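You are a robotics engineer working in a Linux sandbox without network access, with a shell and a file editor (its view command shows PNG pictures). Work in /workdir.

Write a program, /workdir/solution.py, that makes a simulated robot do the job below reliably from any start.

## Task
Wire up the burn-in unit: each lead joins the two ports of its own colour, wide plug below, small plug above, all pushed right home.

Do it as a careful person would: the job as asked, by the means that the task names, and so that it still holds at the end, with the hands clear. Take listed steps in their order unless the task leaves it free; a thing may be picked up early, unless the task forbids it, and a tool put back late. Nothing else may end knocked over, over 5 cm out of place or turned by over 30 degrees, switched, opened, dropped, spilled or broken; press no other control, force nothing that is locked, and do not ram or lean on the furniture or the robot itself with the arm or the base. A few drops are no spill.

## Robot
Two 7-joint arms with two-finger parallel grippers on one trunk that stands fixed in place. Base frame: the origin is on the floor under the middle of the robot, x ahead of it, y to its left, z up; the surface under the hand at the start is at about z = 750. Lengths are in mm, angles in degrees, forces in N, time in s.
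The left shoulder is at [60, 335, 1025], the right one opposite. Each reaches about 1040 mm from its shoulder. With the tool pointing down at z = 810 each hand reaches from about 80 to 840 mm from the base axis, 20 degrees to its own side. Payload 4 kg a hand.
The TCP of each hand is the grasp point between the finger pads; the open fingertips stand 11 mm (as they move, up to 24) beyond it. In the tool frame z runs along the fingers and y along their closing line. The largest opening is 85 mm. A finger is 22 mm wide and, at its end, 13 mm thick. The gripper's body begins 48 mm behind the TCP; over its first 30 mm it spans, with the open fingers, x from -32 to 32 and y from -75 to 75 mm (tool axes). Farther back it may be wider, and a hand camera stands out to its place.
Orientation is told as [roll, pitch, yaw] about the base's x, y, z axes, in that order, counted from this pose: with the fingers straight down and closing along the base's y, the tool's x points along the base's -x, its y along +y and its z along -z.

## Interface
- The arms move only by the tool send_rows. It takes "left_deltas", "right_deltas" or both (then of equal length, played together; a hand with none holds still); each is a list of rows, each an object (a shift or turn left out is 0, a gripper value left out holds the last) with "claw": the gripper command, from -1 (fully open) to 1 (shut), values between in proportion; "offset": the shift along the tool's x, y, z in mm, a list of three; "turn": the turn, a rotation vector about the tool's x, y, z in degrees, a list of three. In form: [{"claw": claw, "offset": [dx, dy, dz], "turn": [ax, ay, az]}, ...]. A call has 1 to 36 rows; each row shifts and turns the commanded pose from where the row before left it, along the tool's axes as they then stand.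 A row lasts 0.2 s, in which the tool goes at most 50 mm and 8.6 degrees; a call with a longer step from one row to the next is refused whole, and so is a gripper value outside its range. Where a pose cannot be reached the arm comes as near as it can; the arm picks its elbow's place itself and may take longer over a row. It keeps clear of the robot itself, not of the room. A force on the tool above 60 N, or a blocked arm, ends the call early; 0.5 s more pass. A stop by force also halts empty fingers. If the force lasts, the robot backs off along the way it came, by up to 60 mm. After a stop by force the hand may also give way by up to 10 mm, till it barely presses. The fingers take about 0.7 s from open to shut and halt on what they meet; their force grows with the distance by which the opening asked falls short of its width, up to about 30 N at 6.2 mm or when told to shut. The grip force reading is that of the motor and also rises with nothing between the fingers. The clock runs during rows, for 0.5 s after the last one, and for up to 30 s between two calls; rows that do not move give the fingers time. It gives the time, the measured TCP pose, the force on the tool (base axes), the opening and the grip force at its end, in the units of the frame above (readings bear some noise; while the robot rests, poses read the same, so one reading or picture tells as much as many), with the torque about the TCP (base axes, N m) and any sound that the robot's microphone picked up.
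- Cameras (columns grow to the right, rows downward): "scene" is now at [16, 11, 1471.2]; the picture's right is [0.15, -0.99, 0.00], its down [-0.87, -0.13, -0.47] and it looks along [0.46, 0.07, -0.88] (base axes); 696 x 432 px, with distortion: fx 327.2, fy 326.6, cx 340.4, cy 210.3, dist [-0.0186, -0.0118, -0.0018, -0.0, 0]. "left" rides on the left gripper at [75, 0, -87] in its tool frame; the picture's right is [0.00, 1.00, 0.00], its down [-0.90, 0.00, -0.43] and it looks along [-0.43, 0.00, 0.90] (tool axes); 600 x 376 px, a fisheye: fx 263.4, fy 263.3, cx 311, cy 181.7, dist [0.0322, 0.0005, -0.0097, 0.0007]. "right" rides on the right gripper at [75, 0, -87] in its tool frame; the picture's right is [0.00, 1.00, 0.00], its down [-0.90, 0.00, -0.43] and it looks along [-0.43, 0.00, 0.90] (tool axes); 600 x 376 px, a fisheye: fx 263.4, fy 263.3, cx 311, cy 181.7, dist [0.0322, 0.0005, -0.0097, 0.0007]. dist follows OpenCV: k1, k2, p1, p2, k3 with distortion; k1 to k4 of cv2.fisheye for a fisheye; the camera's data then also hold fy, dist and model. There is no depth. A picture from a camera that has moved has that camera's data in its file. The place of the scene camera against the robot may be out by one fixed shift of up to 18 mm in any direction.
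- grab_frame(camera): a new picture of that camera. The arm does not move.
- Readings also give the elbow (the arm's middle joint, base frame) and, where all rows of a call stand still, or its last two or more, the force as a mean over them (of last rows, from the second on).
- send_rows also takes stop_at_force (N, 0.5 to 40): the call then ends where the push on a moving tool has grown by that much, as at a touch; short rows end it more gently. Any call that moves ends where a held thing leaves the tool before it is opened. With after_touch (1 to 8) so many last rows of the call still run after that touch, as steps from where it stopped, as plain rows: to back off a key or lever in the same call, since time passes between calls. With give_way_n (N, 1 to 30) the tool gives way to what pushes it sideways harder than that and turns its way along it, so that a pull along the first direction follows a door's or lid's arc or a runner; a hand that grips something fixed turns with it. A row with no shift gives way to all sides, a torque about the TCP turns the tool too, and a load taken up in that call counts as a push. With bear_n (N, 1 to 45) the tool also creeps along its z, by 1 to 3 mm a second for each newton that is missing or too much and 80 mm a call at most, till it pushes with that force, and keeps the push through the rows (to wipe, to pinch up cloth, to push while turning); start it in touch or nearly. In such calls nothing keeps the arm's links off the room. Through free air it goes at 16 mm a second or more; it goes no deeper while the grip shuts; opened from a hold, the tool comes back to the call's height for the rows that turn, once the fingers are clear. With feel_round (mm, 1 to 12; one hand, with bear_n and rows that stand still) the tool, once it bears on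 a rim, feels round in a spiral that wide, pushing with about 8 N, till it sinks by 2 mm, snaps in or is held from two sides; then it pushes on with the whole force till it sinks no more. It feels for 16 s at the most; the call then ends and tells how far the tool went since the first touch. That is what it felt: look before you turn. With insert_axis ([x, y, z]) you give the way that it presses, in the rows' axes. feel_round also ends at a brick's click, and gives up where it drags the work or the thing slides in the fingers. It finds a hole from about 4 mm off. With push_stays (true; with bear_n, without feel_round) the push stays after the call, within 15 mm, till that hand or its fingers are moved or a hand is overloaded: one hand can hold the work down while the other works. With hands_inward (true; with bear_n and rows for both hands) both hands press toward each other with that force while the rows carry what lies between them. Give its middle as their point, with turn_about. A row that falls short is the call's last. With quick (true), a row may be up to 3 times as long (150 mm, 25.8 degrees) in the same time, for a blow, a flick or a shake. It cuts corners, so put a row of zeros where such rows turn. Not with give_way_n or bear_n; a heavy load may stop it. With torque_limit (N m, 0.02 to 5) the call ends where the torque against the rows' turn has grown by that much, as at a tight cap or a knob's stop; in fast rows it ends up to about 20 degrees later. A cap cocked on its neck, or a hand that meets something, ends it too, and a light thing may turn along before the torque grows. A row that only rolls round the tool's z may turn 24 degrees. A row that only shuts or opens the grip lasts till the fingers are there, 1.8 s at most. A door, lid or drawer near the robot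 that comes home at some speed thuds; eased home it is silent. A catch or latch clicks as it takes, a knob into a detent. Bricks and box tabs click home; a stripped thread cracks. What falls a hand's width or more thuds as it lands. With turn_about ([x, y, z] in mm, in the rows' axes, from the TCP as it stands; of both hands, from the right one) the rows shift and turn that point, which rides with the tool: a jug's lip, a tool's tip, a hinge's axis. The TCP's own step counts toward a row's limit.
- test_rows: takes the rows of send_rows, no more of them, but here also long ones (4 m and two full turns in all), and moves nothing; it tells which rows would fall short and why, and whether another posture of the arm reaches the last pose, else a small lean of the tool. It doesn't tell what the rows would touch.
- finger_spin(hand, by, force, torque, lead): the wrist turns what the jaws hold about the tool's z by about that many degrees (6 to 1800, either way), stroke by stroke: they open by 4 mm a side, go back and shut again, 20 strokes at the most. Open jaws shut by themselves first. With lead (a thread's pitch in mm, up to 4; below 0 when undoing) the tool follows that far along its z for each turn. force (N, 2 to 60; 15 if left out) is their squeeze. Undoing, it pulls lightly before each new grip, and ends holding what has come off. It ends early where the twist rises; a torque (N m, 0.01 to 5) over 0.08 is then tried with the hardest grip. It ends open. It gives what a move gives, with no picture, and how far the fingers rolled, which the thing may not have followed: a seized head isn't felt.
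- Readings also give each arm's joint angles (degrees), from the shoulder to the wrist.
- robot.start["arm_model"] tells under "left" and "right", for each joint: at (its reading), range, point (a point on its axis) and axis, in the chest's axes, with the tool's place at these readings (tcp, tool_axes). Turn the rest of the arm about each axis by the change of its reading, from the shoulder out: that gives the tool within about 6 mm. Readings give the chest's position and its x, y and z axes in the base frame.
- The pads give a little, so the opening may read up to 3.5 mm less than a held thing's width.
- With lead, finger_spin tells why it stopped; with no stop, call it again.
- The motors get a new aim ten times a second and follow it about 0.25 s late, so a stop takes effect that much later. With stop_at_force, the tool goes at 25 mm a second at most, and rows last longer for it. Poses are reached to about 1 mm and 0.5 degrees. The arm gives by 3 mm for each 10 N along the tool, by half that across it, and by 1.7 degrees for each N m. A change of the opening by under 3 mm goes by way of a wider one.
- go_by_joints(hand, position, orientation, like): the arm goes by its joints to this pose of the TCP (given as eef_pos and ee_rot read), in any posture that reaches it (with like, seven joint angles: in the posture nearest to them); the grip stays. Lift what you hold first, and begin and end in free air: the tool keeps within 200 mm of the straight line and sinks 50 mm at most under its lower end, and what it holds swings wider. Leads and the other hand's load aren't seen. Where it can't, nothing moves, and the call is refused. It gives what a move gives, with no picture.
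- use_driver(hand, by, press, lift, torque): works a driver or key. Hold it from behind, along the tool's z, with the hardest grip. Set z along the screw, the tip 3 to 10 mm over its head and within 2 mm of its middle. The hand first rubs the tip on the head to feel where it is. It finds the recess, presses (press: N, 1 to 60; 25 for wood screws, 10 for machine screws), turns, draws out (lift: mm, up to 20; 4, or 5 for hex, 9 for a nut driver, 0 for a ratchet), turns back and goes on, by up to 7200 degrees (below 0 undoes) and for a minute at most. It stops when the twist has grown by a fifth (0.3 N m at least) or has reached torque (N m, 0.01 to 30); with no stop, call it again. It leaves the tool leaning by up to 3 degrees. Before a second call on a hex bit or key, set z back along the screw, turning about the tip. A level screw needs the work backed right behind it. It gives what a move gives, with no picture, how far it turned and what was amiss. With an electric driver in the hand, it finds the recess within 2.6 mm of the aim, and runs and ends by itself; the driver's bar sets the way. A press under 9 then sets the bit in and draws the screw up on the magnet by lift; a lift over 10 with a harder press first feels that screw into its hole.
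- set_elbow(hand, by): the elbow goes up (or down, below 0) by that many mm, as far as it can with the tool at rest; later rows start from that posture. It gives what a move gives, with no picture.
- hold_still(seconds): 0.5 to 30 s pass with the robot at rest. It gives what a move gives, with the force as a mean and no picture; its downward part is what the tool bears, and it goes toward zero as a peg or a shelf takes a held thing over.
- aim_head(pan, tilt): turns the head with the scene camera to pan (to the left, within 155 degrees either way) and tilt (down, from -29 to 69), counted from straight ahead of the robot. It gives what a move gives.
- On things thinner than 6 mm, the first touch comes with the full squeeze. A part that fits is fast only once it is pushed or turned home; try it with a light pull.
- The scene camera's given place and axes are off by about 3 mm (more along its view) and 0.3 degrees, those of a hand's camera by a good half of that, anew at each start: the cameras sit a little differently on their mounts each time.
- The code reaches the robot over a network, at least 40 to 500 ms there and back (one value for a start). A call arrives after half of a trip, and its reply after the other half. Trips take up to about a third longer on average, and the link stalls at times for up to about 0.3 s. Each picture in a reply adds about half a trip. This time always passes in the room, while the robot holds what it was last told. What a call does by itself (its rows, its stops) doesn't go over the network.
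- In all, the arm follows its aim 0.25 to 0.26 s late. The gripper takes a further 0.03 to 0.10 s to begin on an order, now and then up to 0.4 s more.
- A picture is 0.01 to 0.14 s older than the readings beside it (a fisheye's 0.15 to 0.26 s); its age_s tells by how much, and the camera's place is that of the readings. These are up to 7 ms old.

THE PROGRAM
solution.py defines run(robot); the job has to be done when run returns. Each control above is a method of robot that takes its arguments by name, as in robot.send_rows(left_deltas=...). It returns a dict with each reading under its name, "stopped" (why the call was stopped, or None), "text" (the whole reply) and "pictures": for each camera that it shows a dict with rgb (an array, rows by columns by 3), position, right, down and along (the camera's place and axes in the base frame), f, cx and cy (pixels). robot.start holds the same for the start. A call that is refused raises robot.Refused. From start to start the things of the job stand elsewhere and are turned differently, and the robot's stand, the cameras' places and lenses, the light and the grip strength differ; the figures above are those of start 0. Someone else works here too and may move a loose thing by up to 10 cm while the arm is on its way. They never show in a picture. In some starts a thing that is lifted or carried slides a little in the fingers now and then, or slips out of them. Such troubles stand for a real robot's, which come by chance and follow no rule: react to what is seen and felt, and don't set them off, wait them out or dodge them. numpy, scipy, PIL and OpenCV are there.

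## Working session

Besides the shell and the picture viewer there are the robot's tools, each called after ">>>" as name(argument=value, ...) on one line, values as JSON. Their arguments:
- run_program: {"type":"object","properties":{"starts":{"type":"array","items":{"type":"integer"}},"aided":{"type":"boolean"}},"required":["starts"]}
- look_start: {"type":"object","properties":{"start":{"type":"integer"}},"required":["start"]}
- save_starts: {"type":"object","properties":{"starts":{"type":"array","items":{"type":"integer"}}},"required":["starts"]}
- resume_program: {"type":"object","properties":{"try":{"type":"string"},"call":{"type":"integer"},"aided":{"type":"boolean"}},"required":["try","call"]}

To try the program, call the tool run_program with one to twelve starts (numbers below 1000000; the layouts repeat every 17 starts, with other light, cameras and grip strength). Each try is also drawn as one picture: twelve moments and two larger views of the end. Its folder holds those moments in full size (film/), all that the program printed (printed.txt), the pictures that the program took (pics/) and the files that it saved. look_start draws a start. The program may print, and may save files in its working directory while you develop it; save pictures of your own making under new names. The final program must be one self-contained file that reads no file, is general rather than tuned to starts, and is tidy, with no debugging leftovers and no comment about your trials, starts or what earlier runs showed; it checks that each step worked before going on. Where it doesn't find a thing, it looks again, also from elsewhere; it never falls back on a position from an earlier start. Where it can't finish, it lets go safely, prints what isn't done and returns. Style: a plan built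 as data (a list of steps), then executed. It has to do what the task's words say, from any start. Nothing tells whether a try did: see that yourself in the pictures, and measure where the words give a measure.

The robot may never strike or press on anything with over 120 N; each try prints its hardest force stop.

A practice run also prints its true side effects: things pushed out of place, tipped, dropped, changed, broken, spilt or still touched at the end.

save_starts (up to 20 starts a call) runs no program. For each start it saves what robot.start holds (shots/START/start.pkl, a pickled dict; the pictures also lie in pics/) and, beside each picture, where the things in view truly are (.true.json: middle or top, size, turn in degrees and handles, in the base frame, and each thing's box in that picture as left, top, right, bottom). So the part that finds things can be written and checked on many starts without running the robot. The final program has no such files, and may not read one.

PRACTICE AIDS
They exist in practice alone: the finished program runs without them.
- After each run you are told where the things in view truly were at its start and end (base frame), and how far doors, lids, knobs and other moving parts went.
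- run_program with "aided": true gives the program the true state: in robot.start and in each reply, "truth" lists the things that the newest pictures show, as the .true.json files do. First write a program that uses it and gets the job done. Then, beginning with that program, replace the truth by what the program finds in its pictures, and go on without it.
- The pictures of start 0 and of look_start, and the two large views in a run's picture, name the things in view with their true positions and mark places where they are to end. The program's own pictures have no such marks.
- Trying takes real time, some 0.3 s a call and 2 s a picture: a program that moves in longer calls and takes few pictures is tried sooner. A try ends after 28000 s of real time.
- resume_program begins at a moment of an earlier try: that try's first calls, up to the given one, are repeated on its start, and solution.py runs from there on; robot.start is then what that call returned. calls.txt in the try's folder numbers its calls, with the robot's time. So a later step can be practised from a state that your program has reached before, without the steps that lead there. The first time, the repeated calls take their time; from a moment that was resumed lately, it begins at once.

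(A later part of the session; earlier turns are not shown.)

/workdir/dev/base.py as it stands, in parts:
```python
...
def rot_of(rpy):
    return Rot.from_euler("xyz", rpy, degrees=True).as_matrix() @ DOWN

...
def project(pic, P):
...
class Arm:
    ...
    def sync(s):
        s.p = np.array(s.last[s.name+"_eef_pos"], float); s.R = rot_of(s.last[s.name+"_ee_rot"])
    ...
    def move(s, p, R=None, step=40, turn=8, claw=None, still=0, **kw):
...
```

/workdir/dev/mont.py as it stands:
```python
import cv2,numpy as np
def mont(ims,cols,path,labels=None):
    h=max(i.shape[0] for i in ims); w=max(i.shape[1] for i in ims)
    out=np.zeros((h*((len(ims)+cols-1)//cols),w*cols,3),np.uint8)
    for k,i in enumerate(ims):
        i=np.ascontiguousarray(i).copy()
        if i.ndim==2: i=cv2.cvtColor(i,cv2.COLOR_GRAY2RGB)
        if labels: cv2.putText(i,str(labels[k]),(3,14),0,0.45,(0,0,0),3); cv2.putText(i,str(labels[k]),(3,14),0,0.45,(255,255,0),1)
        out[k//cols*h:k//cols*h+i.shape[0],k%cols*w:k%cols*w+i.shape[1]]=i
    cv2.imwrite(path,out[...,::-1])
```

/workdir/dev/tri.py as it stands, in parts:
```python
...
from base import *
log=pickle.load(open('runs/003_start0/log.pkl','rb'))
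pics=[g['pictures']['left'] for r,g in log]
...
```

View /workdir/v/a.png

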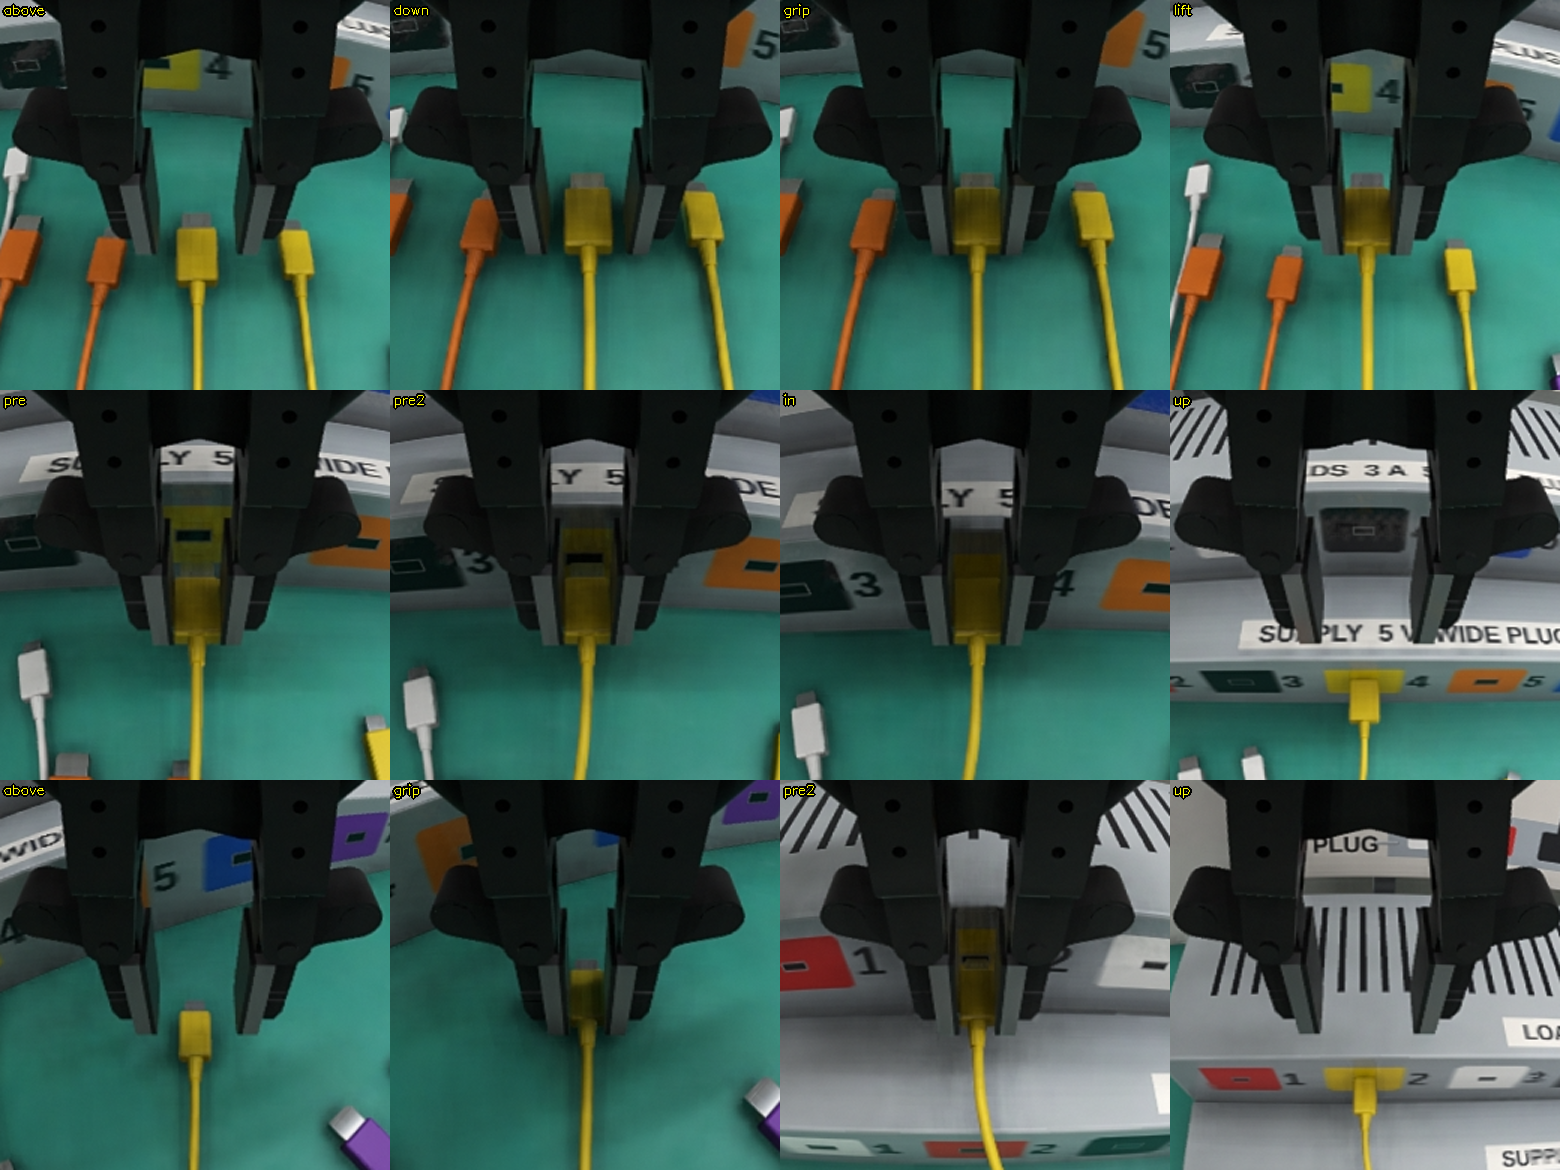

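View /workdir/v/b.png

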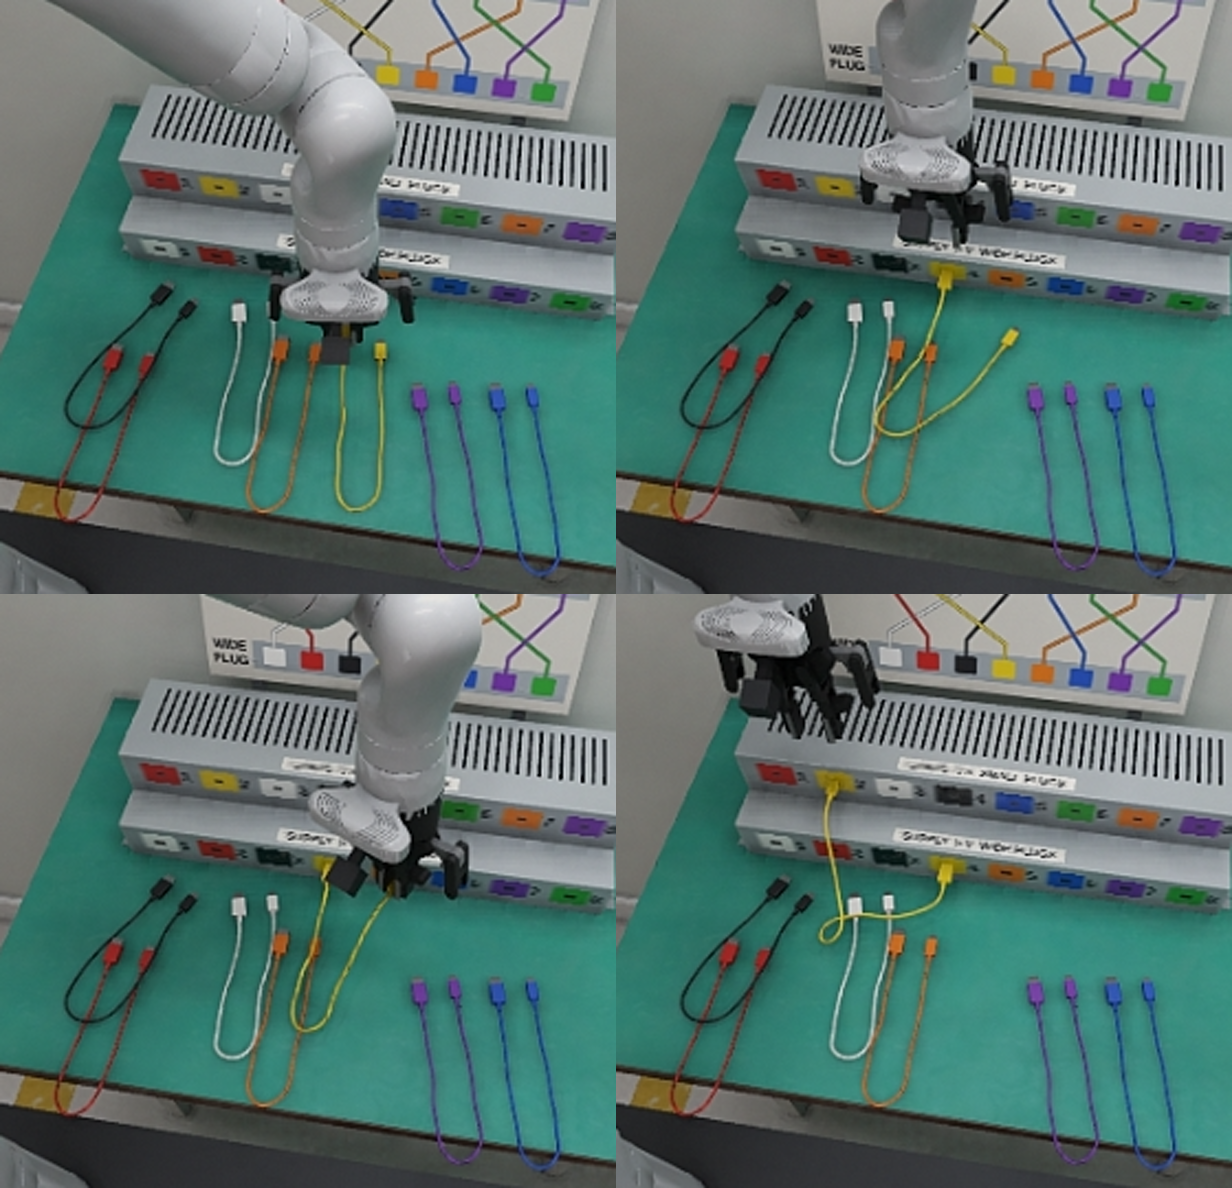

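```bash
cd /workdir; python3 -c "
import pickle,json,sys
sys.path.insert(0,'dev')
from mont import *
for i in range(17):
    d=json.load(open('shots/%d/pics/000_scene.true.json'%i))
    print(i,[(t['name'],t['centre'],t['yaw']+90,t['tilt'],t['foot_top_z']) for t in d['things'] if 'plug' in t['name'] and (t['tilt']!=90 or abs(t['yaw']+90)>40 or t['foot_top_z'][1]>758)])
s=pickle.load(open('shots/5/start.pkl','rb'))
mont([cv2.resize(s['pictures']['left']['rgb'][::-1,::-1][170:376,180:480],None,fx=3,fy=3,interpolation=cv2.INTER_CUBIC)],1,'v/a.png')
"
```

```text
0 []
1 []
2 [('black wide plug', [463.0, 182.0, 754.0], 1.0, 89, [750.0, 759.0])]
3 []
4 []
5 [('white wide plug', [423.0, 218.0, 754.0], 215.0, 90, [750.0, 758.0]), ('white small plug', [436.0, 158.0, 755.0], 169.0, 90, [750.0, 760.0]), ('yellow wide plug', [476.0, 9.0, 754.0], 0.0, 89, [750.0, 758.0]), ('yellow small plug', [480.0, -34.0, 754.0], 7.0, 87, [750.0, 758.0])]
6 []
7 []
8 [('black wide plug', [406.0, 236.0, 754.0], -6.0, 89, [750.0, 758.0])]
9 [('orange small plug', [488.0, -55.0, 754.0], 18.0, 87, [750.0, 758.0])]
10 []
11 [('black wide plug', [363.0, 316.0, 754.0], 27.0, 88, [750.0, 759.0]), ('black small plug', [382.0, 280.0, 754.0], 27.0, 88, [750.0, 758.0])]
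12 []
13 [('black small plug', [387.0, 166.0, 754.0], 1.0, 88, [750.0, 758.0])]
14 [('orange small plug', [433.0, -80.0, 753.0], 9.0, 89, [750.0, 757.0])]
15 []
16 []
```

View /workdir/v/a.png

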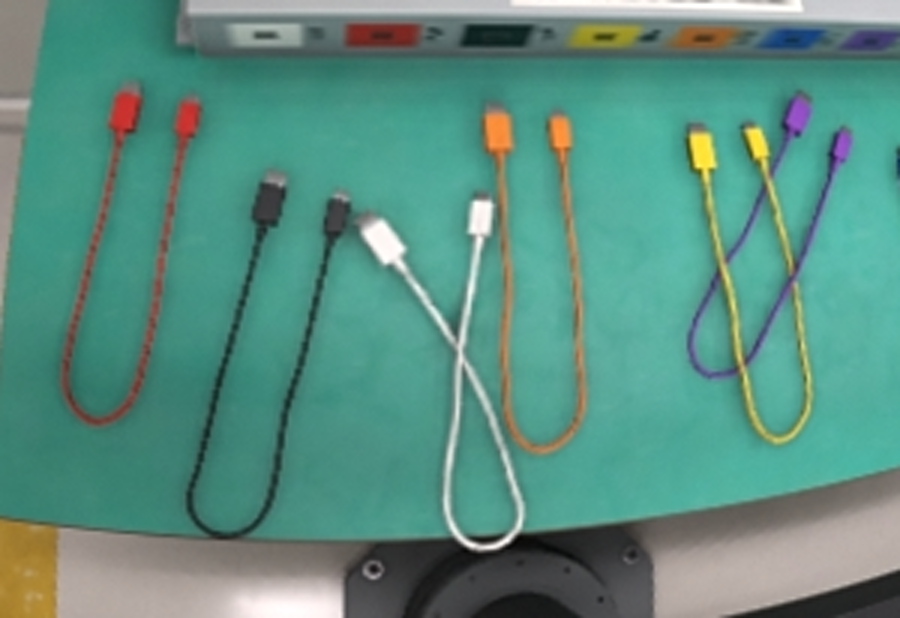

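```bash
cd /workdir; cat dev/base.py > solution.py; cat >> solution.py <<'EOF'

def claw(w): return float(np.clip(1 - 2*w/85, -1, 1))
def run(robot):
    L = Arm(robot, "left"); Rr = Arm(robot, "right")
    def show(tag, r):
        print(tag, r["clock"], r["left_eef_pos"], r["left_ee_rot"], r.get("left_mean force", r["left_force"]), r["left_width"], [l[:150] for l in r["text"].split("\n") if not l.startswith(("left", "right", "chest", "head", "clock"))])
    def truth():
        return {t["name"]: t for t in robot.grab_frame(camera="left")["truth"]}
    Rr.move([350, -330, 1080])
    L.move([400, 94, 900]); 
    for name, home, back, depth in (("yellow wide plug", [482.5, 124.8, 782], 8.5, 10), ("yellow small plug", [538, 265.1, 842], 7.5, 8)):
        T = truth()[name]
        yaw = T["yaw"] + 90; a = np.array([np.cos(np.radians(yaw)), np.sin(np.radians(yaw)), 0])
        g = np.array(T["centre"]) - back*a
        L.move([g[0], g[1], max(L.p[2], 830)], rot_of([0,0,yaw]), claw=claw(26))
        L.move([g[0], g[1], 775], step=10, still=3)
        r = L.move(L.p, claw=1, still=4); L.sync()
        tip = np.array([-back-(16.5 if back > 8 else 14), 0, L.p[2]-(754 if back > 8 else 753.5)])
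        mouth = np.array(home) + [(16.5 if back > 8 else 14)-depth, 0, 0]
        L.move(L.p+[0,0,home[2]-750+10], step=15)
        for dy, dz, rpy in [(0,0,(0,0,0)), (1.5,0,(0,0,0)), (2.5,0,(0,0,0)), (0,1.5,(0,0,0)), (0,-1.5,(0,0,0)), (0,2.5,(0,0,0)), (0,-2.5,(0,0,0)), (0,0,(0,5,0)), (0,0,(0,-5,0)), (0,0,(0,-10,0)), (0,0,(0,0,5)), (0,0,(6,0,0)), (0,3.5,(0,0,0))]:
            R = rot_of(rpy); pre = mouth + [-4, dy, dz] - R @ tip
            L.move(pre-[8,0,0], R, step=20, still=1); L.sync(); L.move(pre, R, step=20, still=1); L.sync()
            print("---", name, dy, dz, rpy, "tip err", (L.p + L.R @ tip - mouth).round(1))
            if dz == 3.5:
                r = robot.send_rows(left_deltas=[{}]*2, bear_n=22, feel_round=5, insert_axis=[-1,0,0]); L.last = r; L.sync()
            else:
                r = L.move(L.p+[30,0,0], step=2, stop_at_force=24)
            show("  push", r); L.sync()
            print("      tip", (L.p + L.R @ tip - mouth).round(1))
            if dz == 3.5 and back > 8:
                L.move(L.p, claw=claw(28), still=4); L.move(L.p+[-15,0,90]); L.sync(); break
            if dy == dz == 0 and rpy == (0,0,0):
                for k in range(8): show("  pull", L.move(L.p-[2.5,0,0], still=2))
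            r = L.move(L.p-[28,0,0], step=4); show("  out", r); L.sync()
EOF
```

```text
(no output)
```

>>> run_program(starts=[0], aided=true)

```text
start 0: the program ran to its end; ended at 281 s after 133 calls; force stops 0; side effects: burn yellow c is still touched; picture: runs/005_start0/film.png
truly, at the start (base frame, mm): red test lead middle [240.0, 340.0, 752.0]; red wide plug middle [352.0, 356.0, 754.0], turned -92.0 degrees; red small plug middle [351.0, 316.0, 753.0], turned -92.0 degrees; black test lead middle [335.0, 345.0, 754.0]; black wide plug middle [447.0, 325.0, 754.0], turned -113.0 degrees; black small plug middle [431.0, 289.0, 753.0], turned -113.0 degrees; white test lead middle [331.0, 196.0, 752.0]; white wide plug middle [435.0, 229.0, 754.0], turned -75.0 degrees; white small plug middle [446.0, 190.0, 753.0], turned -75.0 degrees; orange test lead middle [284.0, 146.0, 752.0]; orange wide plug middle [395.0, 168.0, 754.0], turned -89.0 degrees; orange small plug middle [396.0, 128.0, 753.0], turned -89.0 degrees; yellow test lead middle [296.0, 58.0, 752.0]; yellow wide plug middle [404.0, 94.0, 754.0], turned -82.0 degrees; yellow small plug middle [410.0, 54.0, 753.0], turned -82.0 degrees; purple test lead middle [256.0, -46.0, 752.0]
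truly, at the end (base frame, mm): red test lead middle [240.0, 340.0, 752.0]; red wide plug middle [352.0, 356.0, 754.0], turned -92.0 degrees; red small plug middle [351.0, 316.0, 753.0], turned -92.0 degrees; black test lead middle [335.0, 345.0, 754.0]; black wide plug middle [447.0, 325.0, 754.0], turned -113.0 degrees; black small plug middle [431.0, 289.0, 753.0], turned -113.0 degrees; white test lead middle [331.0, 196.0, 752.0]; white wide plug middle [435.0, 229.0, 754.0], turned -75.0 degrees; white small plug middle [446.0, 190.0, 753.0], turned -75.0 degrees; orange test lead middle [284.0, 146.0, 752.0]; orange wide plug middle [395.0, 168.0, 754.0], turned -89.0 degrees; orange small plug middle [396.0, 128.0, 753.0], turned -89.0 degrees; yellow test lead middle [409.0, 215.0, 794.0]; yellow wide plug middle [482.0, 125.0, 782.0], turned -91.0 degrees; yellow small plug middle [510.0, 266.0, 843.0], turned -90.0 degrees; purple test lead middle [256.0, -46.0, 752.0]
33.5, 265.1, 863.2] [0.4, 5.7, -0.1] [-2.5, -0.8, -1.0] 12.5 ['heard: snap', "stopped in row 15 (left hand): the force on the tool changed by as much as was asked; the commanded pose now lies on the row's line, as far along as t"]
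      tip [ 8.8  0.1 -1.8]
  out 235.1 [506.4, 265.3, 864.8] [0.2, 4.9, 0.2] [0.6, -0.4, -0.3] 12.5 ['heard: pop']
--- yellow small plug 0 0 (0, -5, 0) tip err [-4.2 -0.1 -0.2]
  push 241.6 [530.7, 265.1, 860.5] [0.4, -4.1, -0.3] [-4.1, -0.6, 0.3] 12.5 ['heard: snap', "stopped in row 15 (left hand): the force on the tool changed by as much as was asked; the commanded pose now lies on the row's line, as far along as t"]
      tip [ 9.6  0.  -0.9]
  out 243.7 [504.4, 265.7, 859.6] [0.1, -5.2, -0.3] [0.8, 0.5, -1.5] 12.5 ['heard: pop']
--- yellow small plug 0 0 (0, -10, 0) tip err [-3.7 -0.1 -0.6]
  push 250.1 [529.0, 264.9, 859.0] [0.4, -9.1, -0.2] [-3.1, -0.6, 0.6] 12.5 ['heard: snap', "stopped in row 15 (left hand): the force on the tool changed by as much as was asked; the commanded pose now lies on the row's line, as far along as t"]
      tip [ 9.6 -0.1 -0.3]
  out 252.4 [502.9, 264.6, 859.2] [0.2, -9.9, -0.1] [0.1, -0.2, -1.1] 12.5 ['heard: pop']
--- yellow small plug 0 0 (0, 0, 5) tip err [-3.7 -0.2  0.1]
  push 259.0 [532.3, 264.0, 862.4] [-0.2, 0.9, 4.4] [-4.1, 0.2, 0.2] 12.5 ['heard: snap', "stopped in row 15 (left hand): the force on the tool changed by as much as was asked; the commanded pose now lies on the row's line, as far along as t"]
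      tip [ 9.4  0.5 -0.9]
  out 261.3 [504.7, 263.5, 862.8] [-0.3, 0.1, 4.9] [0.2, 0.5, 0.1] 12.5 ['heard: pop']
--- yellow small plug 0 0 (6, 0, 0) tip err [-4.4  0.6  0.5]
  push 267.6 [532.7, 263.2, 862.4] [6.1, 1.7, 0.1] [-1.2, -1.0, 0.5] 12.5 ['heard: snap', "stopped in row 15 (left hand): the force on the tool changed by as much as was asked; the commanded pose now lies on the row's line, as far along as t"]
      tip [ 9.6  0.4 -1.1]
  out 269.8 [505.3, 263.6, 862.4] [6.1, 1.7, 0.1] [-0.2, 0.1, 0.3] 12.5 ['heard: pop']
--- yellow small plug 0 3.5 (0, 0, 0) tip err [-4.1  0.3  3.5]
  push 278.2 [533.9, 265.8, 864.2] [-0.9, 4.0, -0.1] [-8.13, -0.16, 0.82] 12.5 ['the left tool went since the first touch: [7.4, 0.4, -1.8]', 'heard: snap', 'stopped in row 2 (left hand): it sank and bears again, or is held from two sides; the commanded pose is now the measured one']
      tip [ 9.9  0.3 -0.2]
  out 280.4 [505.9, 266.2, 862.9] [-0.9, 3.9, -0.2] [-0.4, -0.3, -0.8] 12.5 ['heard: pop']
```

```bash
cd /workdir; sed 's/stopped in row/STOP/; s/(left hand): the force on the tool changed by as much as was asked; the commanded pose now lies on the row.s line, as far along a[a-z ]*//' runs/005*/printed.txt
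```

```text
--- yellow wide plug 0 0 (0, 0, 0) tip err [-3.6 -0.  -0. ]
  push 22.0 [475.8, 124.8, 803.5] [0.4, 1.9, -0.3] [-0.5, -1.2, -0.2] 16.2 ['heard: snap', "STOP 15 "]
      tip [11.1  0.  -0.8]
  pull 23.5 [475.7, 124.8, 803.4] [0.5, 1.6, -0.3] [2.83, -0.27, -1.49] 16.2 []
  pull 24.9 [475.6, 124.8, 803.4] [0.3, 1.4, -0.3] [5.64, -0.49, -2.36] 16.2 []
  pull 26.4 [474.8, 124.9, 803.1] [0.3, 1.1, -0.3] [10.01, -0.57, -3.41] 16.2 []
  pull 27.8 [472.4, 125.0, 803.3] [0.3, 1.1, -0.2] [9.67, -0.35, -3.12] 16.2 []
  pull 29.2 [463.8, 124.8, 803.2] [0.5, 1.9, -0.3] [0.36, -0.23, 0.2] 16.2 ['heard: pop']
  pull 30.6 [461.0, 124.6, 802.7] [0.5, 1.9, -0.3] [0.18, 0.0, 0.0] 16.2 []
  pull 32.1 [458.9, 124.2, 803.6] [0.5, 1.9, -0.3] [-0.27, 0.18, -0.06] 16.2 []
  pull 33.5 [456.6, 125.2, 803.6] [0.5, 1.9, -0.3] [0.03, 0.11, -0.11] 16.2 []
  out 35.7 [428.5, 125.5, 803.2] [0.5, 1.8, -0.4] [0.8, 0.7, 0.2] 16.2 []
--- yellow wide plug 1.5 0 (0, 0, 0) tip err [-3.5  1.7  0.1]
  push 42.4 [475.7, 125.2, 803.3] [0.2, 0.9, -0.2] [-1.9, 0.0, 1.1] 16.2 ['heard: snap', "STOP 15 "]
      tip [11.4  0.4 -0.6]
  out 44.6 [448.2, 125.3, 803.4] [0.0, 0.1, -0.2] [0.5, -0.1, -1.3] 16.2 ['heard: pop']
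--- yellow wide plug 2.5 0 (0, 0, 0) tip err [-4.1  3.4 -0.1]
  push 50.5 [467.2, 128.2, 802.1] [0.4, 2.1, -0.2] [-1.0, 1.1, -0.9] 16.2 ["STOP 13 "]
      tip [ 2.4  3.5 -2.3]
  out 52.7 [439.7, 128.1, 802.2] [0.4, 2.0, -0.4] [0.0, -0.8, -1.4] 16.2 []
--- yellow wide plug 0 1.5 (0, 0, 0) tip err [-4.3  0.2  1.7]
  push 59.0 [476.4, 124.9, 803.7] [0.1, 1.6, -0.2] [-21.8, 2.9, 6.2] 16.2 ['heard: snap']
      tip [11.8  0.1 -0.5]
  out 61.2 [461.8, 124.4, 804.9] [-0.4, -0.2, 0.0] [0.3, 0.5, 0.8] 16.2 ['heard: pop']
--- yellow wide plug 0 -1.5 (0, 0, 0) tip err [-4.5 -0.  -2.3]
  push 68.0 [475.8, 124.8, 802.7] [0.3, 0.8, -0.2] [-2.7, -0.4, 2.3] 16.2 ['heard: snap', "STOP 15 "]
      tip [11.5  0.  -1.1]
  out 70.2 [448.6, 125.3, 800.8] [0.1, -0.2, -0.2] [0.0, -0.2, -0.6] 16.2 ['heard: pop']
--- yellow wide plug 0 2.5 (0, 0, 0) tip err [-4.  -0.3  2.8]
  push 76.6 [476.5, 124.9, 803.6] [0.4, 1.7, -0.3] [-21.1, 2.0, 5.0] 16.2 ['heard: snap']
      tip [11.9  0.1 -0.6]
  out 78.8 [462.4, 124.6, 805.6] [-0.1, -0.2, 0.0] [-0.4, 0.6, 0.0] 16.2 ['heard: pop']
--- yellow wide plug 0 -2.5 (0, 0, 0) tip err [-4.2 -0.8 -2.9]
  push 84.7 [467.4, 124.0, 798.7] [0.6, 1.8, -0.2] [-1.5, 0.2, 0.4] 16.2 ["STOP 13 "]
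      tip [ 2.7 -0.7 -5.6]
  out 87.0 [440.9, 124.0, 798.9] [0.6, 1.7, -0.2] [-0.4, 0.4, 0.0] 16.2 []
--- yellow wide plug 0 0 (0, 5, 0) tip err [-3.9  0.4  0.1]
  push 93.3 [478.5, 125.1, 805.3] [0.4, 7.0, -0.5] [-22.4, 1.4, 6.1] 16.2 ['heard: snap']
      tip [11.7  0.3 -1.1]
  out 95.5 [464.3, 124.5, 805.3] [0.0, 4.9, -0.2] [-0.2, -0.4, 0.8] 16.2 ['heard: pop']
--- yellow wide plug 0 0 (0, -5, 0) tip err [-4.   0.  -0.3]
  push 102.2 [474.4, 125.0, 801.2] [0.0, -4.5, 0.0] [-0.1, 0.2, 2.3] 16.2 ['heard: snap', "STOP 15 "]
      tip [12.   0.2 -0.3]
  out 104.4 [447.1, 124.5, 800.6] [0.1, -5.0, 0.0] [0.2, -0.6, 0.2] 16.2 ['heard: pop']
--- yellow wide plug 0 0 (0, -10, 0) tip err [-4.2  0.4 -0.6]
  push 111.0 [472.6, 125.1, 799.4] [0.3, -9.2, -0.3] [-3.4, 0.0, 1.1] 16.2 ['heard: snap', "STOP 15 "]
      tip [11.7  0.3  0.2]
  out 113.2 [446.3, 125.0, 798.2] [0.4, -10.0, 0.0] [-0.2, 0.2, -0.5] 16.2 ['heard: pop']
--- yellow wide plug 0 0 (0, 0, 5) tip err [-4.6  0.3 -0.7]
  push 119.7 [476.1, 123.3, 803.2] [0.8, 1.6, 4.8] [-21.4, 2.0, 5.3] 16.2 ['heard: snap']
      tip [11.4  0.8 -1. ]
  out 121.9 [462.7, 121.8, 803.0] [0.2, -0.1, 5.0] [1.0, 0.8, -0.5] 16.2 ['heard: pop']
--- yellow wide plug 0 0 (6, 0, 0) tip err [-4.6  0.6 -1. ]
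  push 128.2 [476.7, 122.7, 803.0] [6.3, 1.6, 0.1] [-22.1, 1.8, 7.0] 16.2 ['heard: snap']
      tip [12.1  0.3 -1.1]
  out 130.4 [473.0, 123.1, 802.2] [5.6, -1.2, 0.4] [17.1, -0.2, -5.4] 16.2 []
--- yellow wide plug 0 3.5 (0, 0, 0) tip err [-4.4  0.3  3.3]
  push 141.0 [478.1, 125.4, 804.5] [-0.4, 5.4, -0.6] [-8.52, 0.1, 0.94] 16.2 ['the left tool went since the first touch: [10.5, 0.1, -2.2]', 'heard: snap', 'STOP 2 (left hand): it sank and bears again, or is held from two sides; the commanded pose is now the measured one']
      tip [12.   0.2 -1.3]
--- yellow small plug 0 0 (0, 0, 0) tip err [-3.7  0.2  0.5]
  push 163.3 [530.6, 265.1, 862.0] [0.2, 2.0, -0.1] [-2.7, 0.1, 1.5] 12.5 ['heard: snap', "STOP 14 "]
      tip [ 7.4  0.  -1.7]
  pull 164.7 [530.4, 265.0, 861.9] [0.2, 1.6, 0.0] [2.81, 0.33, -1.38] 12.5 []
  pull 166.1 [530.2, 265.1, 861.9] [0.1, 1.3, -0.1] [6.23, -0.59, -2.48] 12.5 []
  pull 167.6 [527.4, 265.1, 861.9] [0.1, 1.2, 0.0] [7.75, 0.02, -3.49] 12.5 []
  pull 168.9 [520.8, 264.8, 862.1] [0.2, 1.8, -0.1] [-0.07, 0.0, 0.24] 12.5 ['heard: pop']
  pull 170.3 [518.8, 264.5, 862.0] [0.2, 1.8, -0.1] [-0.06, 0.07, -0.05] 12.5 []
  pull 171.8 [516.0, 265.5, 861.7] [0.2, 1.8, -0.1] [0.02, -0.04, 0.1] 12.5 []
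  pull 173.2 [513.5, 265.1, 861.7] [0.2, 1.8, -0.1] [-0.1, 0.2, -0.48] 12.5 []
  pull 174.7 [511.0, 264.7, 862.0] [0.2, 1.8, -0.1] [-0.23, -0.03, 0.06] 12.5 []
  out 176.9 [482.6, 265.2, 862.4] [0.2, 1.8, -0.1] [1.0, 0.8, 0.5] 12.5 []
--- yellow small plug 1.5 0 (0, 0, 0) tip err [-3.4  2.3 -0.1]
  push 183.3 [531.5, 265.5, 862.0] [-0.1, 2.0, -0.1] [0.0, -0.1, 0.5] 12.5 ['heard: snap', "STOP 15 "]
      tip [ 8.3  0.3 -1.7]
  out 185.5 [503.4, 265.8, 862.5] [-0.1, 1.9, -0.1] [-0.6, 0.3, 0.2] 12.5 ['heard: pop']
--- yellow small plug 2.5 0 (0, 0, 0) tip err [-4.2  3.2 -0.2]
  push 191.3 [524.9, 267.8, 862.0] [-0.4, 0.7, 0.4] [-1.9, 0.4, -1.3] 12.5 ["STOP 12 "]
      tip [ 2.1  2.7 -1.3]
  out 193.4 [497.9, 267.5, 863.1] [-0.3, -0.2, 0.1] [0.0, 0.5, -0.6] 12.5 []
--- yellow small plug 0 1.5 (0, 0, 0) tip err [-4.2 -0.5  1.6]
  push 199.9 [532.0, 264.7, 862.4] [0.0, 2.0, -0.2] [-2.2, -0.1, 0.9] 12.5 ['heard: snap', "STOP 15 "]
      tip [ 8.8 -0.5 -1.3]
  out 202.1 [504.4, 264.9, 862.5] [0.0, 1.9, -0.2] [-0.7, 0.8, -0.6] 12.5 ['heard: pop']
--- yellow small plug 0 -1.5 (0, 0, 0) tip err [-3.5  0.4 -1.7]
  push 208.2 [532.1, 264.7, 861.3] [0.3, 1.0, 0.2] [-3.6, 0.8, 0.7] 12.5 ['heard: snap', "STOP 14 "]
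      tip [ 9.2 -0.2 -2.1]
  out 210.4 [504.1, 264.8, 860.8] [0.5, 0.0, 0.2] [0.2, 0.3, 0.3] 12.5 ['heard: pop']
--- yellow small plug 0 2.5 (0, 0, 0) tip err [-3.5  0.1  3.1]
  push 216.1 [525.8, 265.2, 864.6] [-0.2, 2.1, -0.5] [-3.7, 0.5, 1.0] 12.5 ["STOP 12 "]
      tip [ 2.5 -0.2  0.8]
  out 218.3 [499.1, 265.3, 865.4] [-0.2, 1.9, -0.5] [-0.5, -1.0, -0.4] 12.5 []
--- yellow small plug 0 -2.5 (0, 0, 0) tip err [-4.1 -0.1 -3.2]
  push 224.5 [532.4, 265.3, 861.0] [0.2, 1.1, -0.1] [-2.5, -0.2, 2.0] 12.5 ['heard: snap', "STOP 15 "]
      tip [ 9.5  0.2 -2.4]
  out 226.7 [504.5, 265.4, 859.3] [-0.1, 0.0, -0.1] [0.0, 0.7, -0.4] 12.5 ['heard: pop']
--- yellow small plug 0 0 (0, 5, 0) tip err [-3.6  0.3 -0.2]
  push 232.9 [533.5, 265.1, 863.2] [0.4, 5.7, -0.1] [-2.5, -0.8, -1.0] 12.5 ['heard: snap', "STOP 15 "]
      tip [ 8.8  0.1 -1.8]
  out 235.1 [506.4, 265.3, 864.8] [0.2, 4.9, 0.2] [0.6, -0.4, -0.3] 12.5 ['heard: pop']
--- yellow small plug 0 0 (0, -5, 0) tip err [-4.2 -0.1 -0.2]
  push 241.6 [530.7, 265.1, 860.5] [0.4, -4.1, -0.3] [-4.1, -0.6, 0.3] 12.5 ['heard: snap', "STOP 15 "]
      tip [ 9.6  0.  -0.9]
  out 243.7 [504.4, 265.7, 859.6] [0.1, -5.2, -0.3] [0.8, 0.5, -1.5] 12.5 ['heard: pop']
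--- yellow small plug 0 0 (0, -10, 0) tip err [-3.7 -0.1 -0.6]
  push 250.1 [529.0, 264.9, 859.0] [0.4, -9.1, -0.2] [-3.1, -0.6, 0.6] 12.5 ['heard: snap', "STOP 15 "]
      tip [ 9.6 -0.1 -0.3]
  out 252.4 [502.9, 264.6, 859.2] [0.2, -9.9, -0.1] [0.1, -0.2, -1.1] 12.5 ['heard: pop']
--- yellow small plug 0 0 (0, 0, 5) tip err [-3.7 -0.2  0.1]
  push 259.0 [532.3, 264.0, 862.4] [-0.2, 0.9, 4.4] [-4.1, 0.2, 0.2] 12.5 ['heard: snap', "STOP 15 "]
      tip [ 9.4  0.5 -0.9]
  out 261.3 [504.7, 263.5, 862.8] [-0.3, 0.1, 4.9] [0.2, 0.5, 0.1] 12.5 ['heard: pop']
--- yellow small plug 0 0 (6, 0, 0) tip err [-4.4  0.6  0.5]
  push 267.6 [532.7, 263.2, 862.4] [6.1, 1.7, 0.1] [-1.2, -1.0, 0.5] 12.5 ['heard: snap', "STOP 15 "]
      tip [ 9.6  0.4 -1.1]
  out 269.8 [505.3, 263.6, 862.4] [6.1, 1.7, 0.1] [-0.2, 0.1, 0.3] 12.5 ['heard: pop']
--- yellow small plug 0 3.5 (0, 0, 0) tip err [-4.1  0.3  3.5]
  push 278.2 [533.9, 265.8, 864.2] [-0.9, 4.0, -0.1] [-8.13, -0.16, 0.82] 12.5 ['the left tool went since the first touch: [7.4, 0.4, -1.8]', 'heard: snap', 'STOP 2 (left hand): it sank and bears again, or is held from two sides; the commanded pose is now the measured one']
      tip [ 9.9  0.3 -0.2]
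  out 280.4 [505.9, 266.2, 862.9] [-0.9, 3.9, -0.2] [-0.4, -0.3, -0.8] 12.5 ['heard: pop']
```

```bash
cd /workdir; cat > dev/rect.py <<'EOF'
import sys; sys.path.insert(0,'dev')
from base import *; from mont import *
log=pickle.load(open('runs/003_start0/log.pkl','rb'))
pics=[g['pictures']['left'] for r,g in log]
def patch(pic,o,u,v,nu,nv,s):
    a=(np.arange(-nu,nu+1e-6,s)); b=(np.arange(-nv,nv+1e-6,s))
    P=np.array(o)+a[None,:,None]*np.array(u)+b[:,None,None]*np.array(v)
    uv=project(pic,P.reshape(-1,3)).reshape(len(b),len(a),2).astype(np.float32)
    im=cv2.remap(pic['rgb'],uv[...,0],uv[...,1],cv2.INTER_CUBIC)
    for k in range(0,im.shape[1],int(round(10/s))): im[::6,k]=255
    for k in range(0,im.shape[0],int(round(10/s))): im[k,::6]=255
    return im
ims=[patch(pics[5],[491,124,781],[0,-1,0],[0,0,-1],40,40,0.2),patch(pics[6],[547,-16,841],[0,-1,0],[0,0,-1],40,40,0.2),patch(pics[4],[547,124,841],[0,-1,0],[0,0,-1],40,40,0.2),
patch(pics[2],[404,94,758],[0,-1,0],[-1,0,0],40,40,0.2),patch(pics[2],[396,128,757],[0,-1,0],[-1,0,0],40,40,0.2),patch(pics[1],[435,209,758],[0,-1,0],[-1,0,0],40,40,0.2)]
mont(ims,3,'v/a.png')
EOF
python3 dev/rect.py
```

```text
(no output)
```

View /workdir/v/a.png

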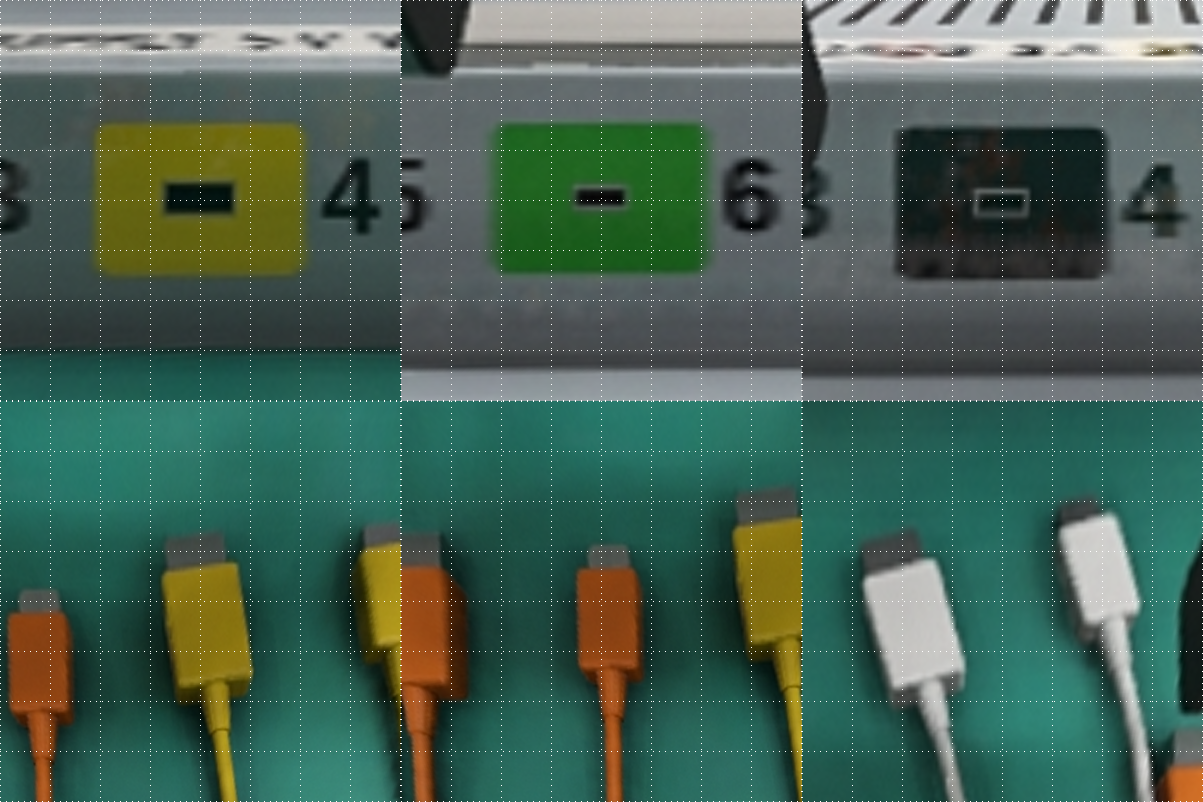

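```bash
cd /workdir; cat dev/base.py > solution.py; cat >> solution.py <<'EOF'

def run(robot):
    L = Arm(robot, "left"); Rr = Arm(robot, "right")
    def show(tag, r, h="left"):
        print(tag, r["clock"], r[h+"_eef_pos"], r[h+"_ee_rot"], r[h+"_joint angles"], r[h+"_elbow"], [l[:250] for l in r["text"].split("\n") if not l.startswith(("left", "right", "chest", "head", "clock"))])
    Rr.move([350, -330, 1080])
    show("a", L.move([420, 350, 830]))
    for yaw in (-30, -60, -90, -130):
        rows = L.rows(L.p, rot_of([0,0,yaw]))
        t = robot.test_rows(left_deltas=rows); print(yaw, {k: v for k, v in t.items() if k != "truth"})
    for yaw in (-20, -40, -60, -80, -40, 0, 60, 120, 0):
        show("yaw %d" % yaw, L.move(L.p, rot_of([0,0,yaw])))
    for p in ([420, 0, 830], [420, 350, 830], [420, 0, 830], [420, 350, 830]):
        show("to", L.move(p))
    show("elbow", robot.set_elbow(hand="left", by=-150))
    for p in ([420, 0, 830], [420, 350, 830], [420, 0, 830], [420, 350, 830]):
        show("to", L.move(p))
    show("up", L.move([420, 350, 950]))
    try:
        show("joints", robot.go_by_joints(hand="left", position=[420, 350, 950], orientation=[0,0,0], like=[-40, 45, -70, 100, 40, 80, 120]))
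    except robot.Refused as e: print(e)
    L.sync()
    for p in ([420, 0, 830], [420, 350, 830], [420, 0, 830], [420, 350, 830], [420, 350, 1000]):
        show("to", L.move(p))
    show("head", robot.aim_head(pan=0, tilt=55))
EOF
```

```text
(no output)
```

>>> run_program(starts=[0])

```text
start 0: the program ran to its end; ended at 74 s after 32 calls; force stops 0; side effects: none; picture: runs/006_start0/film.png
truly, at the start (base frame, mm): red test lead middle [240.0, 340.0, 752.0]; red wide plug middle [352.0, 356.0, 754.0], turned -92.0 degrees; red small plug middle [351.0, 316.0, 753.0], turned -92.0 degrees; black test lead middle [335.0, 345.0, 754.0]; black wide plug middle [447.0, 325.0, 754.0], turned -113.0 degrees; black small plug middle [431.0, 289.0, 753.0], turned -113.0 degrees; white test lead middle [331.0, 196.0, 752.0]; white wide plug middle [435.0, 229.0, 754.0], turned -75.0 degrees; white small plug middle [446.0, 190.0, 753.0], turned -75.0 degrees; orange test lead middle [284.0, 146.0, 752.0]; orange wide plug middle [395.0, 168.0, 754.0], turned -89.0 degrees; orange small plug middle [396.0, 128.0, 753.0], turned -89.0 degrees; yellow test lead middle [296.0, 58.0, 752.0]; yellow wide plug middle [404.0, 94.0, 754.0], turned -82.0 degrees; yellow small plug middle [410.0, 54.0, 753.0], turned -82.0 degrees; purple test lead middle [256.0, -46.0, 752.0]
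truly, at the end (base frame, mm): red test lead middle [240.0, 340.0, 752.0]; red wide plug middle [352.0, 356.0, 754.0], turned -92.0 degrees; red small plug middle [351.0, 316.0, 753.0], turned -92.0 degrees; black test lead middle [335.0, 345.0, 754.0]; black wide plug middle [447.0, 325.0, 754.0], turned -113.0 degrees; black small plug middle [431.0, 289.0, 753.0], turned -113.0 degrees; white test lead middle [331.0, 196.0, 752.0]; white wide plug middle [435.0, 229.0, 754.0], turned -75.0 degrees; white small plug middle [446.0, 190.0, 753.0], turned -75.0 degrees; orange test lead middle [284.0, 146.0, 752.0]; orange wide plug middle [395.0, 168.0, 754.0], turned -89.0 degrees; orange small plug middle [396.0, 128.0, 753.0], turned -89.0 degrees; yellow test lead middle [296.0, 58.0, 752.0]; yellow wide plug middle [404.0, 94.0, 754.0], turned -82.0 degrees; yellow small plug middle [410.0, 54.0, 753.0], turned -82.0 degrees; purple test lead middle [256.0, -46.0, 752.0]
.8, 349.3, 830.0] [0.0, -0.1, 6.6] [-49.0, 77.2, -99.2, 118.8, 74.4, 91.7, 102.3] [320.5, 646.6, 1127.0] []
yaw 60 19.6 [419.1, 348.6, 830.2] [0.2, -0.1, 66.4] [-49.8, 70.7, -93.0, 118.5, 71.5, 83.5, 45.4] [304.5, 637.7, 1167.8] []
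yaw 120 22.0 [419.8, 348.3, 829.6] [-0.1, -0.3, 126.4] [-49.8, 62.7, -85.0, 118.5, 67.5, 73.7, -10.5] [291.0, 621.9, 1222.3] []
yaw 0 26.0 [419.3, 348.1, 830.0] [0.0, 0.0, 6.5] [-48.7, 77.7, -99.6, 118.7, 74.6, 92.2, 102.1] [319.0, 649.6, 1123.3] []
to 29.3 [458.8, 2.4, 829.7] [-0.1, -0.1, 6.5] [3.5, 75.4, -88.6, 87.8, 75.4, 89.2, 82.5] [465.5, 318.7, 1138.4] []
to 32.1 [419.9, 350.2, 828.5] [-0.2, 0.0, 6.5] [-49.2, 77.4, -99.0, 118.7, 74.7, 91.4, 102.9] [316.9, 646.6, 1124.2] []
to 34.7 [458.3, 0.4, 828.8] [0.3, 0.1, 6.4] [4.0, 75.5, -88.5, 87.2, 75.3, 89.6, 82.7] [463.7, 313.9, 1133.0] []
to 38.1 [419.2, 348.4, 830.6] [0.1, 0.0, 6.4] [-48.8, 77.1, -99.2, 118.7, 74.4, 91.7, 102.4] [321.2, 643.7, 1125.9] []
elbow 40.0 [419.4, 347.9, 830.5] [0.0, 0.0, 6.4] [-42.2, 94.3, -116.8, 118.9, 80.3, 115.4, 95.8] [357.4, 621.8, 1001.7] []
to 42.6 [457.8, -0.1, 830.0] [0.3, 0.0, 6.4] [4.5, 80.0, -94.9, 87.1, 80.2, 95.7, 81.1] [475.3, 308.5, 1102.6] []
to 45.3 [418.7, 348.1, 831.1] [-0.2, 0.0, 6.3] [-48.0, 80.8, -102.9, 118.8, 75.7, 96.5, 101.1] [325.3, 648.2, 1098.2] []
to 48.6 [457.7, 1.4, 829.9] [0.0, 0.0, 6.4] [3.8, 78.0, -92.3, 87.7, 78.1, 92.7, 81.6] [471.5, 316.6, 1116.2] []
to 52.0 [418.6, 348.1, 829.1] [0.1, 0.0, 6.4] [-47.9, 80.6, -102.2, 118.9, 75.8, 96.0, 100.9] [328.2, 646.3, 1100.3] []
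up 54.2 [418.9, 348.9, 949.0] [0.0, 0.0, 6.4] [-50.2, 65.6, -109.7, 109.0, 60.3, 99.0, 108.2] [293.4, 633.7, 1203.9] []
joints 57.4 [419.7, 350.1, 950.2] [0.1, 0.3, 0.0] [-55.5, 40.4, -84.3, 108.2, 42.3, 72.9, 137.7] [202.0, 555.6, 1347.9] []
to 61.1 [382.5, 4.8, 831.2] [0.0, -0.2, 0.0] [10.9, 50.4, -58.4, 100.2, 50.0, 59.3, 91.8] [376.9, 274.7, 1296.6] []
to 64.5 [420.4, 349.4, 830.4] [0.1, -0.2, 0.0] [-46.1, 46.3, -66.4, 118.7, 55.0, 54.1, 128.6] [260.6, 551.4, 1319.1] []
to 67.9 [382.7, 4.1, 832.4] [0.0, -0.2, 0.0] [10.9, 50.5, -58.6, 100.0, 50.0, 59.6, 91.8] [374.9, 276.9, 1295.5] []
to 70.7 [420.6, 351.0, 831.4] [-0.1, -0.2, 0.0] [-46.6, 46.3, -66.6, 118.6, 54.8, 54.2, 129.1] [260.9, 554.9, 1322.6] []
to 72.6 [420.5, 350.5, 1001.3] [0.0, -0.2, 0.0] [-58.3, 33.8, -85.2, 102.5, 34.8, 76.8, 145.1] [170.8, 531.2, 1380.4] []
head 74.0 [420.6, 350.4, 1001.2] [0.0, -0.2, 0.0] [-58.2, 33.8, -85.2, 102.5, 34.8, 76.9, 145.1] [170.8, 531.2, 1380.4] []
```

```bash
cd /workdir; head -11 runs/006*/printed.txt | cut -c1-900
```

```text
a 6.1 [419.6, 349.9, 830.1] [-0.1, 0.1, 0.0] [-17.7, 28.1, -19.0, 119.6, 15.5, 34.8, 167.9] [244.7, 397.1, 1395.9] []
-30 {'stopped': None, 'text': 'every row is in reach', 'every row is in reach': '', 'pictures': {}}
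-60 {'stopped': None, 'text': 'every row is in reach', 'every row is in reach': '', 'pictures': {}}
-90 {'stopped': None, 'text': 'left hand would fall short: row 11, 12 (row 11: joint 6, 7 at its end (1 is at the shoulder); short by 1.0 mm and 7.0 degrees; another posture of the arm reaches the last pose)', 'left hand would fall short': 'row 11, 12 (row 11: joint 6, 7 at its end (1 is at the shoulder); short by 1.0 mm and 7.0 degrees; another posture of the arm reaches the last pose)', 'pictures': {}}
-130 {'stopped': None, 'text': 'left hand would fall short: row 10, 11, 12, 13, 14, 15, 16, 17 (row 10: joint 6, 7 at its end (1 is at the shoulder); short by 1.0 mm and 3.0 degrees; another posture of the arm reaches the last pose)', 'left hand would fall short': 'row 10, 11, 12, 13, 14, 15, 16, 17 (row 10: joint 6, 7 at its end (1 is at the shoulder); short by 1.0 mm and 3.0 degrees; another posture of the arm reaches the last pose)', 'pictures': {}}
yaw -20 8.8 [420.5, 349.5, 830.9] [0.1, 0.0, -20.1] [-28.9, 31.4, -35.3, 119.1, 29.4, 38.1, 174.0] [244.5, 439.0, 1384.6] []
yaw -40 10.2 [419.7, 349.8, 830.5] [0.1, 0.1, -39.9] [-42.2, 40.6, -57.4, 118.8, 47.9, 47.8, 175.5] [252.5, 517.5, 1345.5] []
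yaw -60 11.7 [420.1, 349.5, 830.6] [-0.2, -0.3, -59.9] [-50.6, 64.1, -86.6, 118.4, 68.0, 75.0, 175.8] [291.0, 630.0, 1215.0] []
yaw -80 13.5 [419.1, 348.8, 831.0] [0.1, -0.1, -73.6] [-41.9, 95.2, -118.0, 119.0, 80.6, 116.8, 175.5] [362.0, 620.6, 993.2] []
yaw -40 15.4 [419.3, 349.1, 830.0] [0.3, -0.2, -33.5] [-47.7, 81.8, -103.7, 119.1, 76.5, 97.8, 140.2] [329.6, 645.5, 1088.1] []
yaw 0 17.2 [418.8, 349.3, 830.0] [0.0, -0.1, 6.6] [-49.0, 77.2, -99.2, 118.8, 74.4, 91.7, 102.3] [320.5, 646.6, 1127.0] []
```

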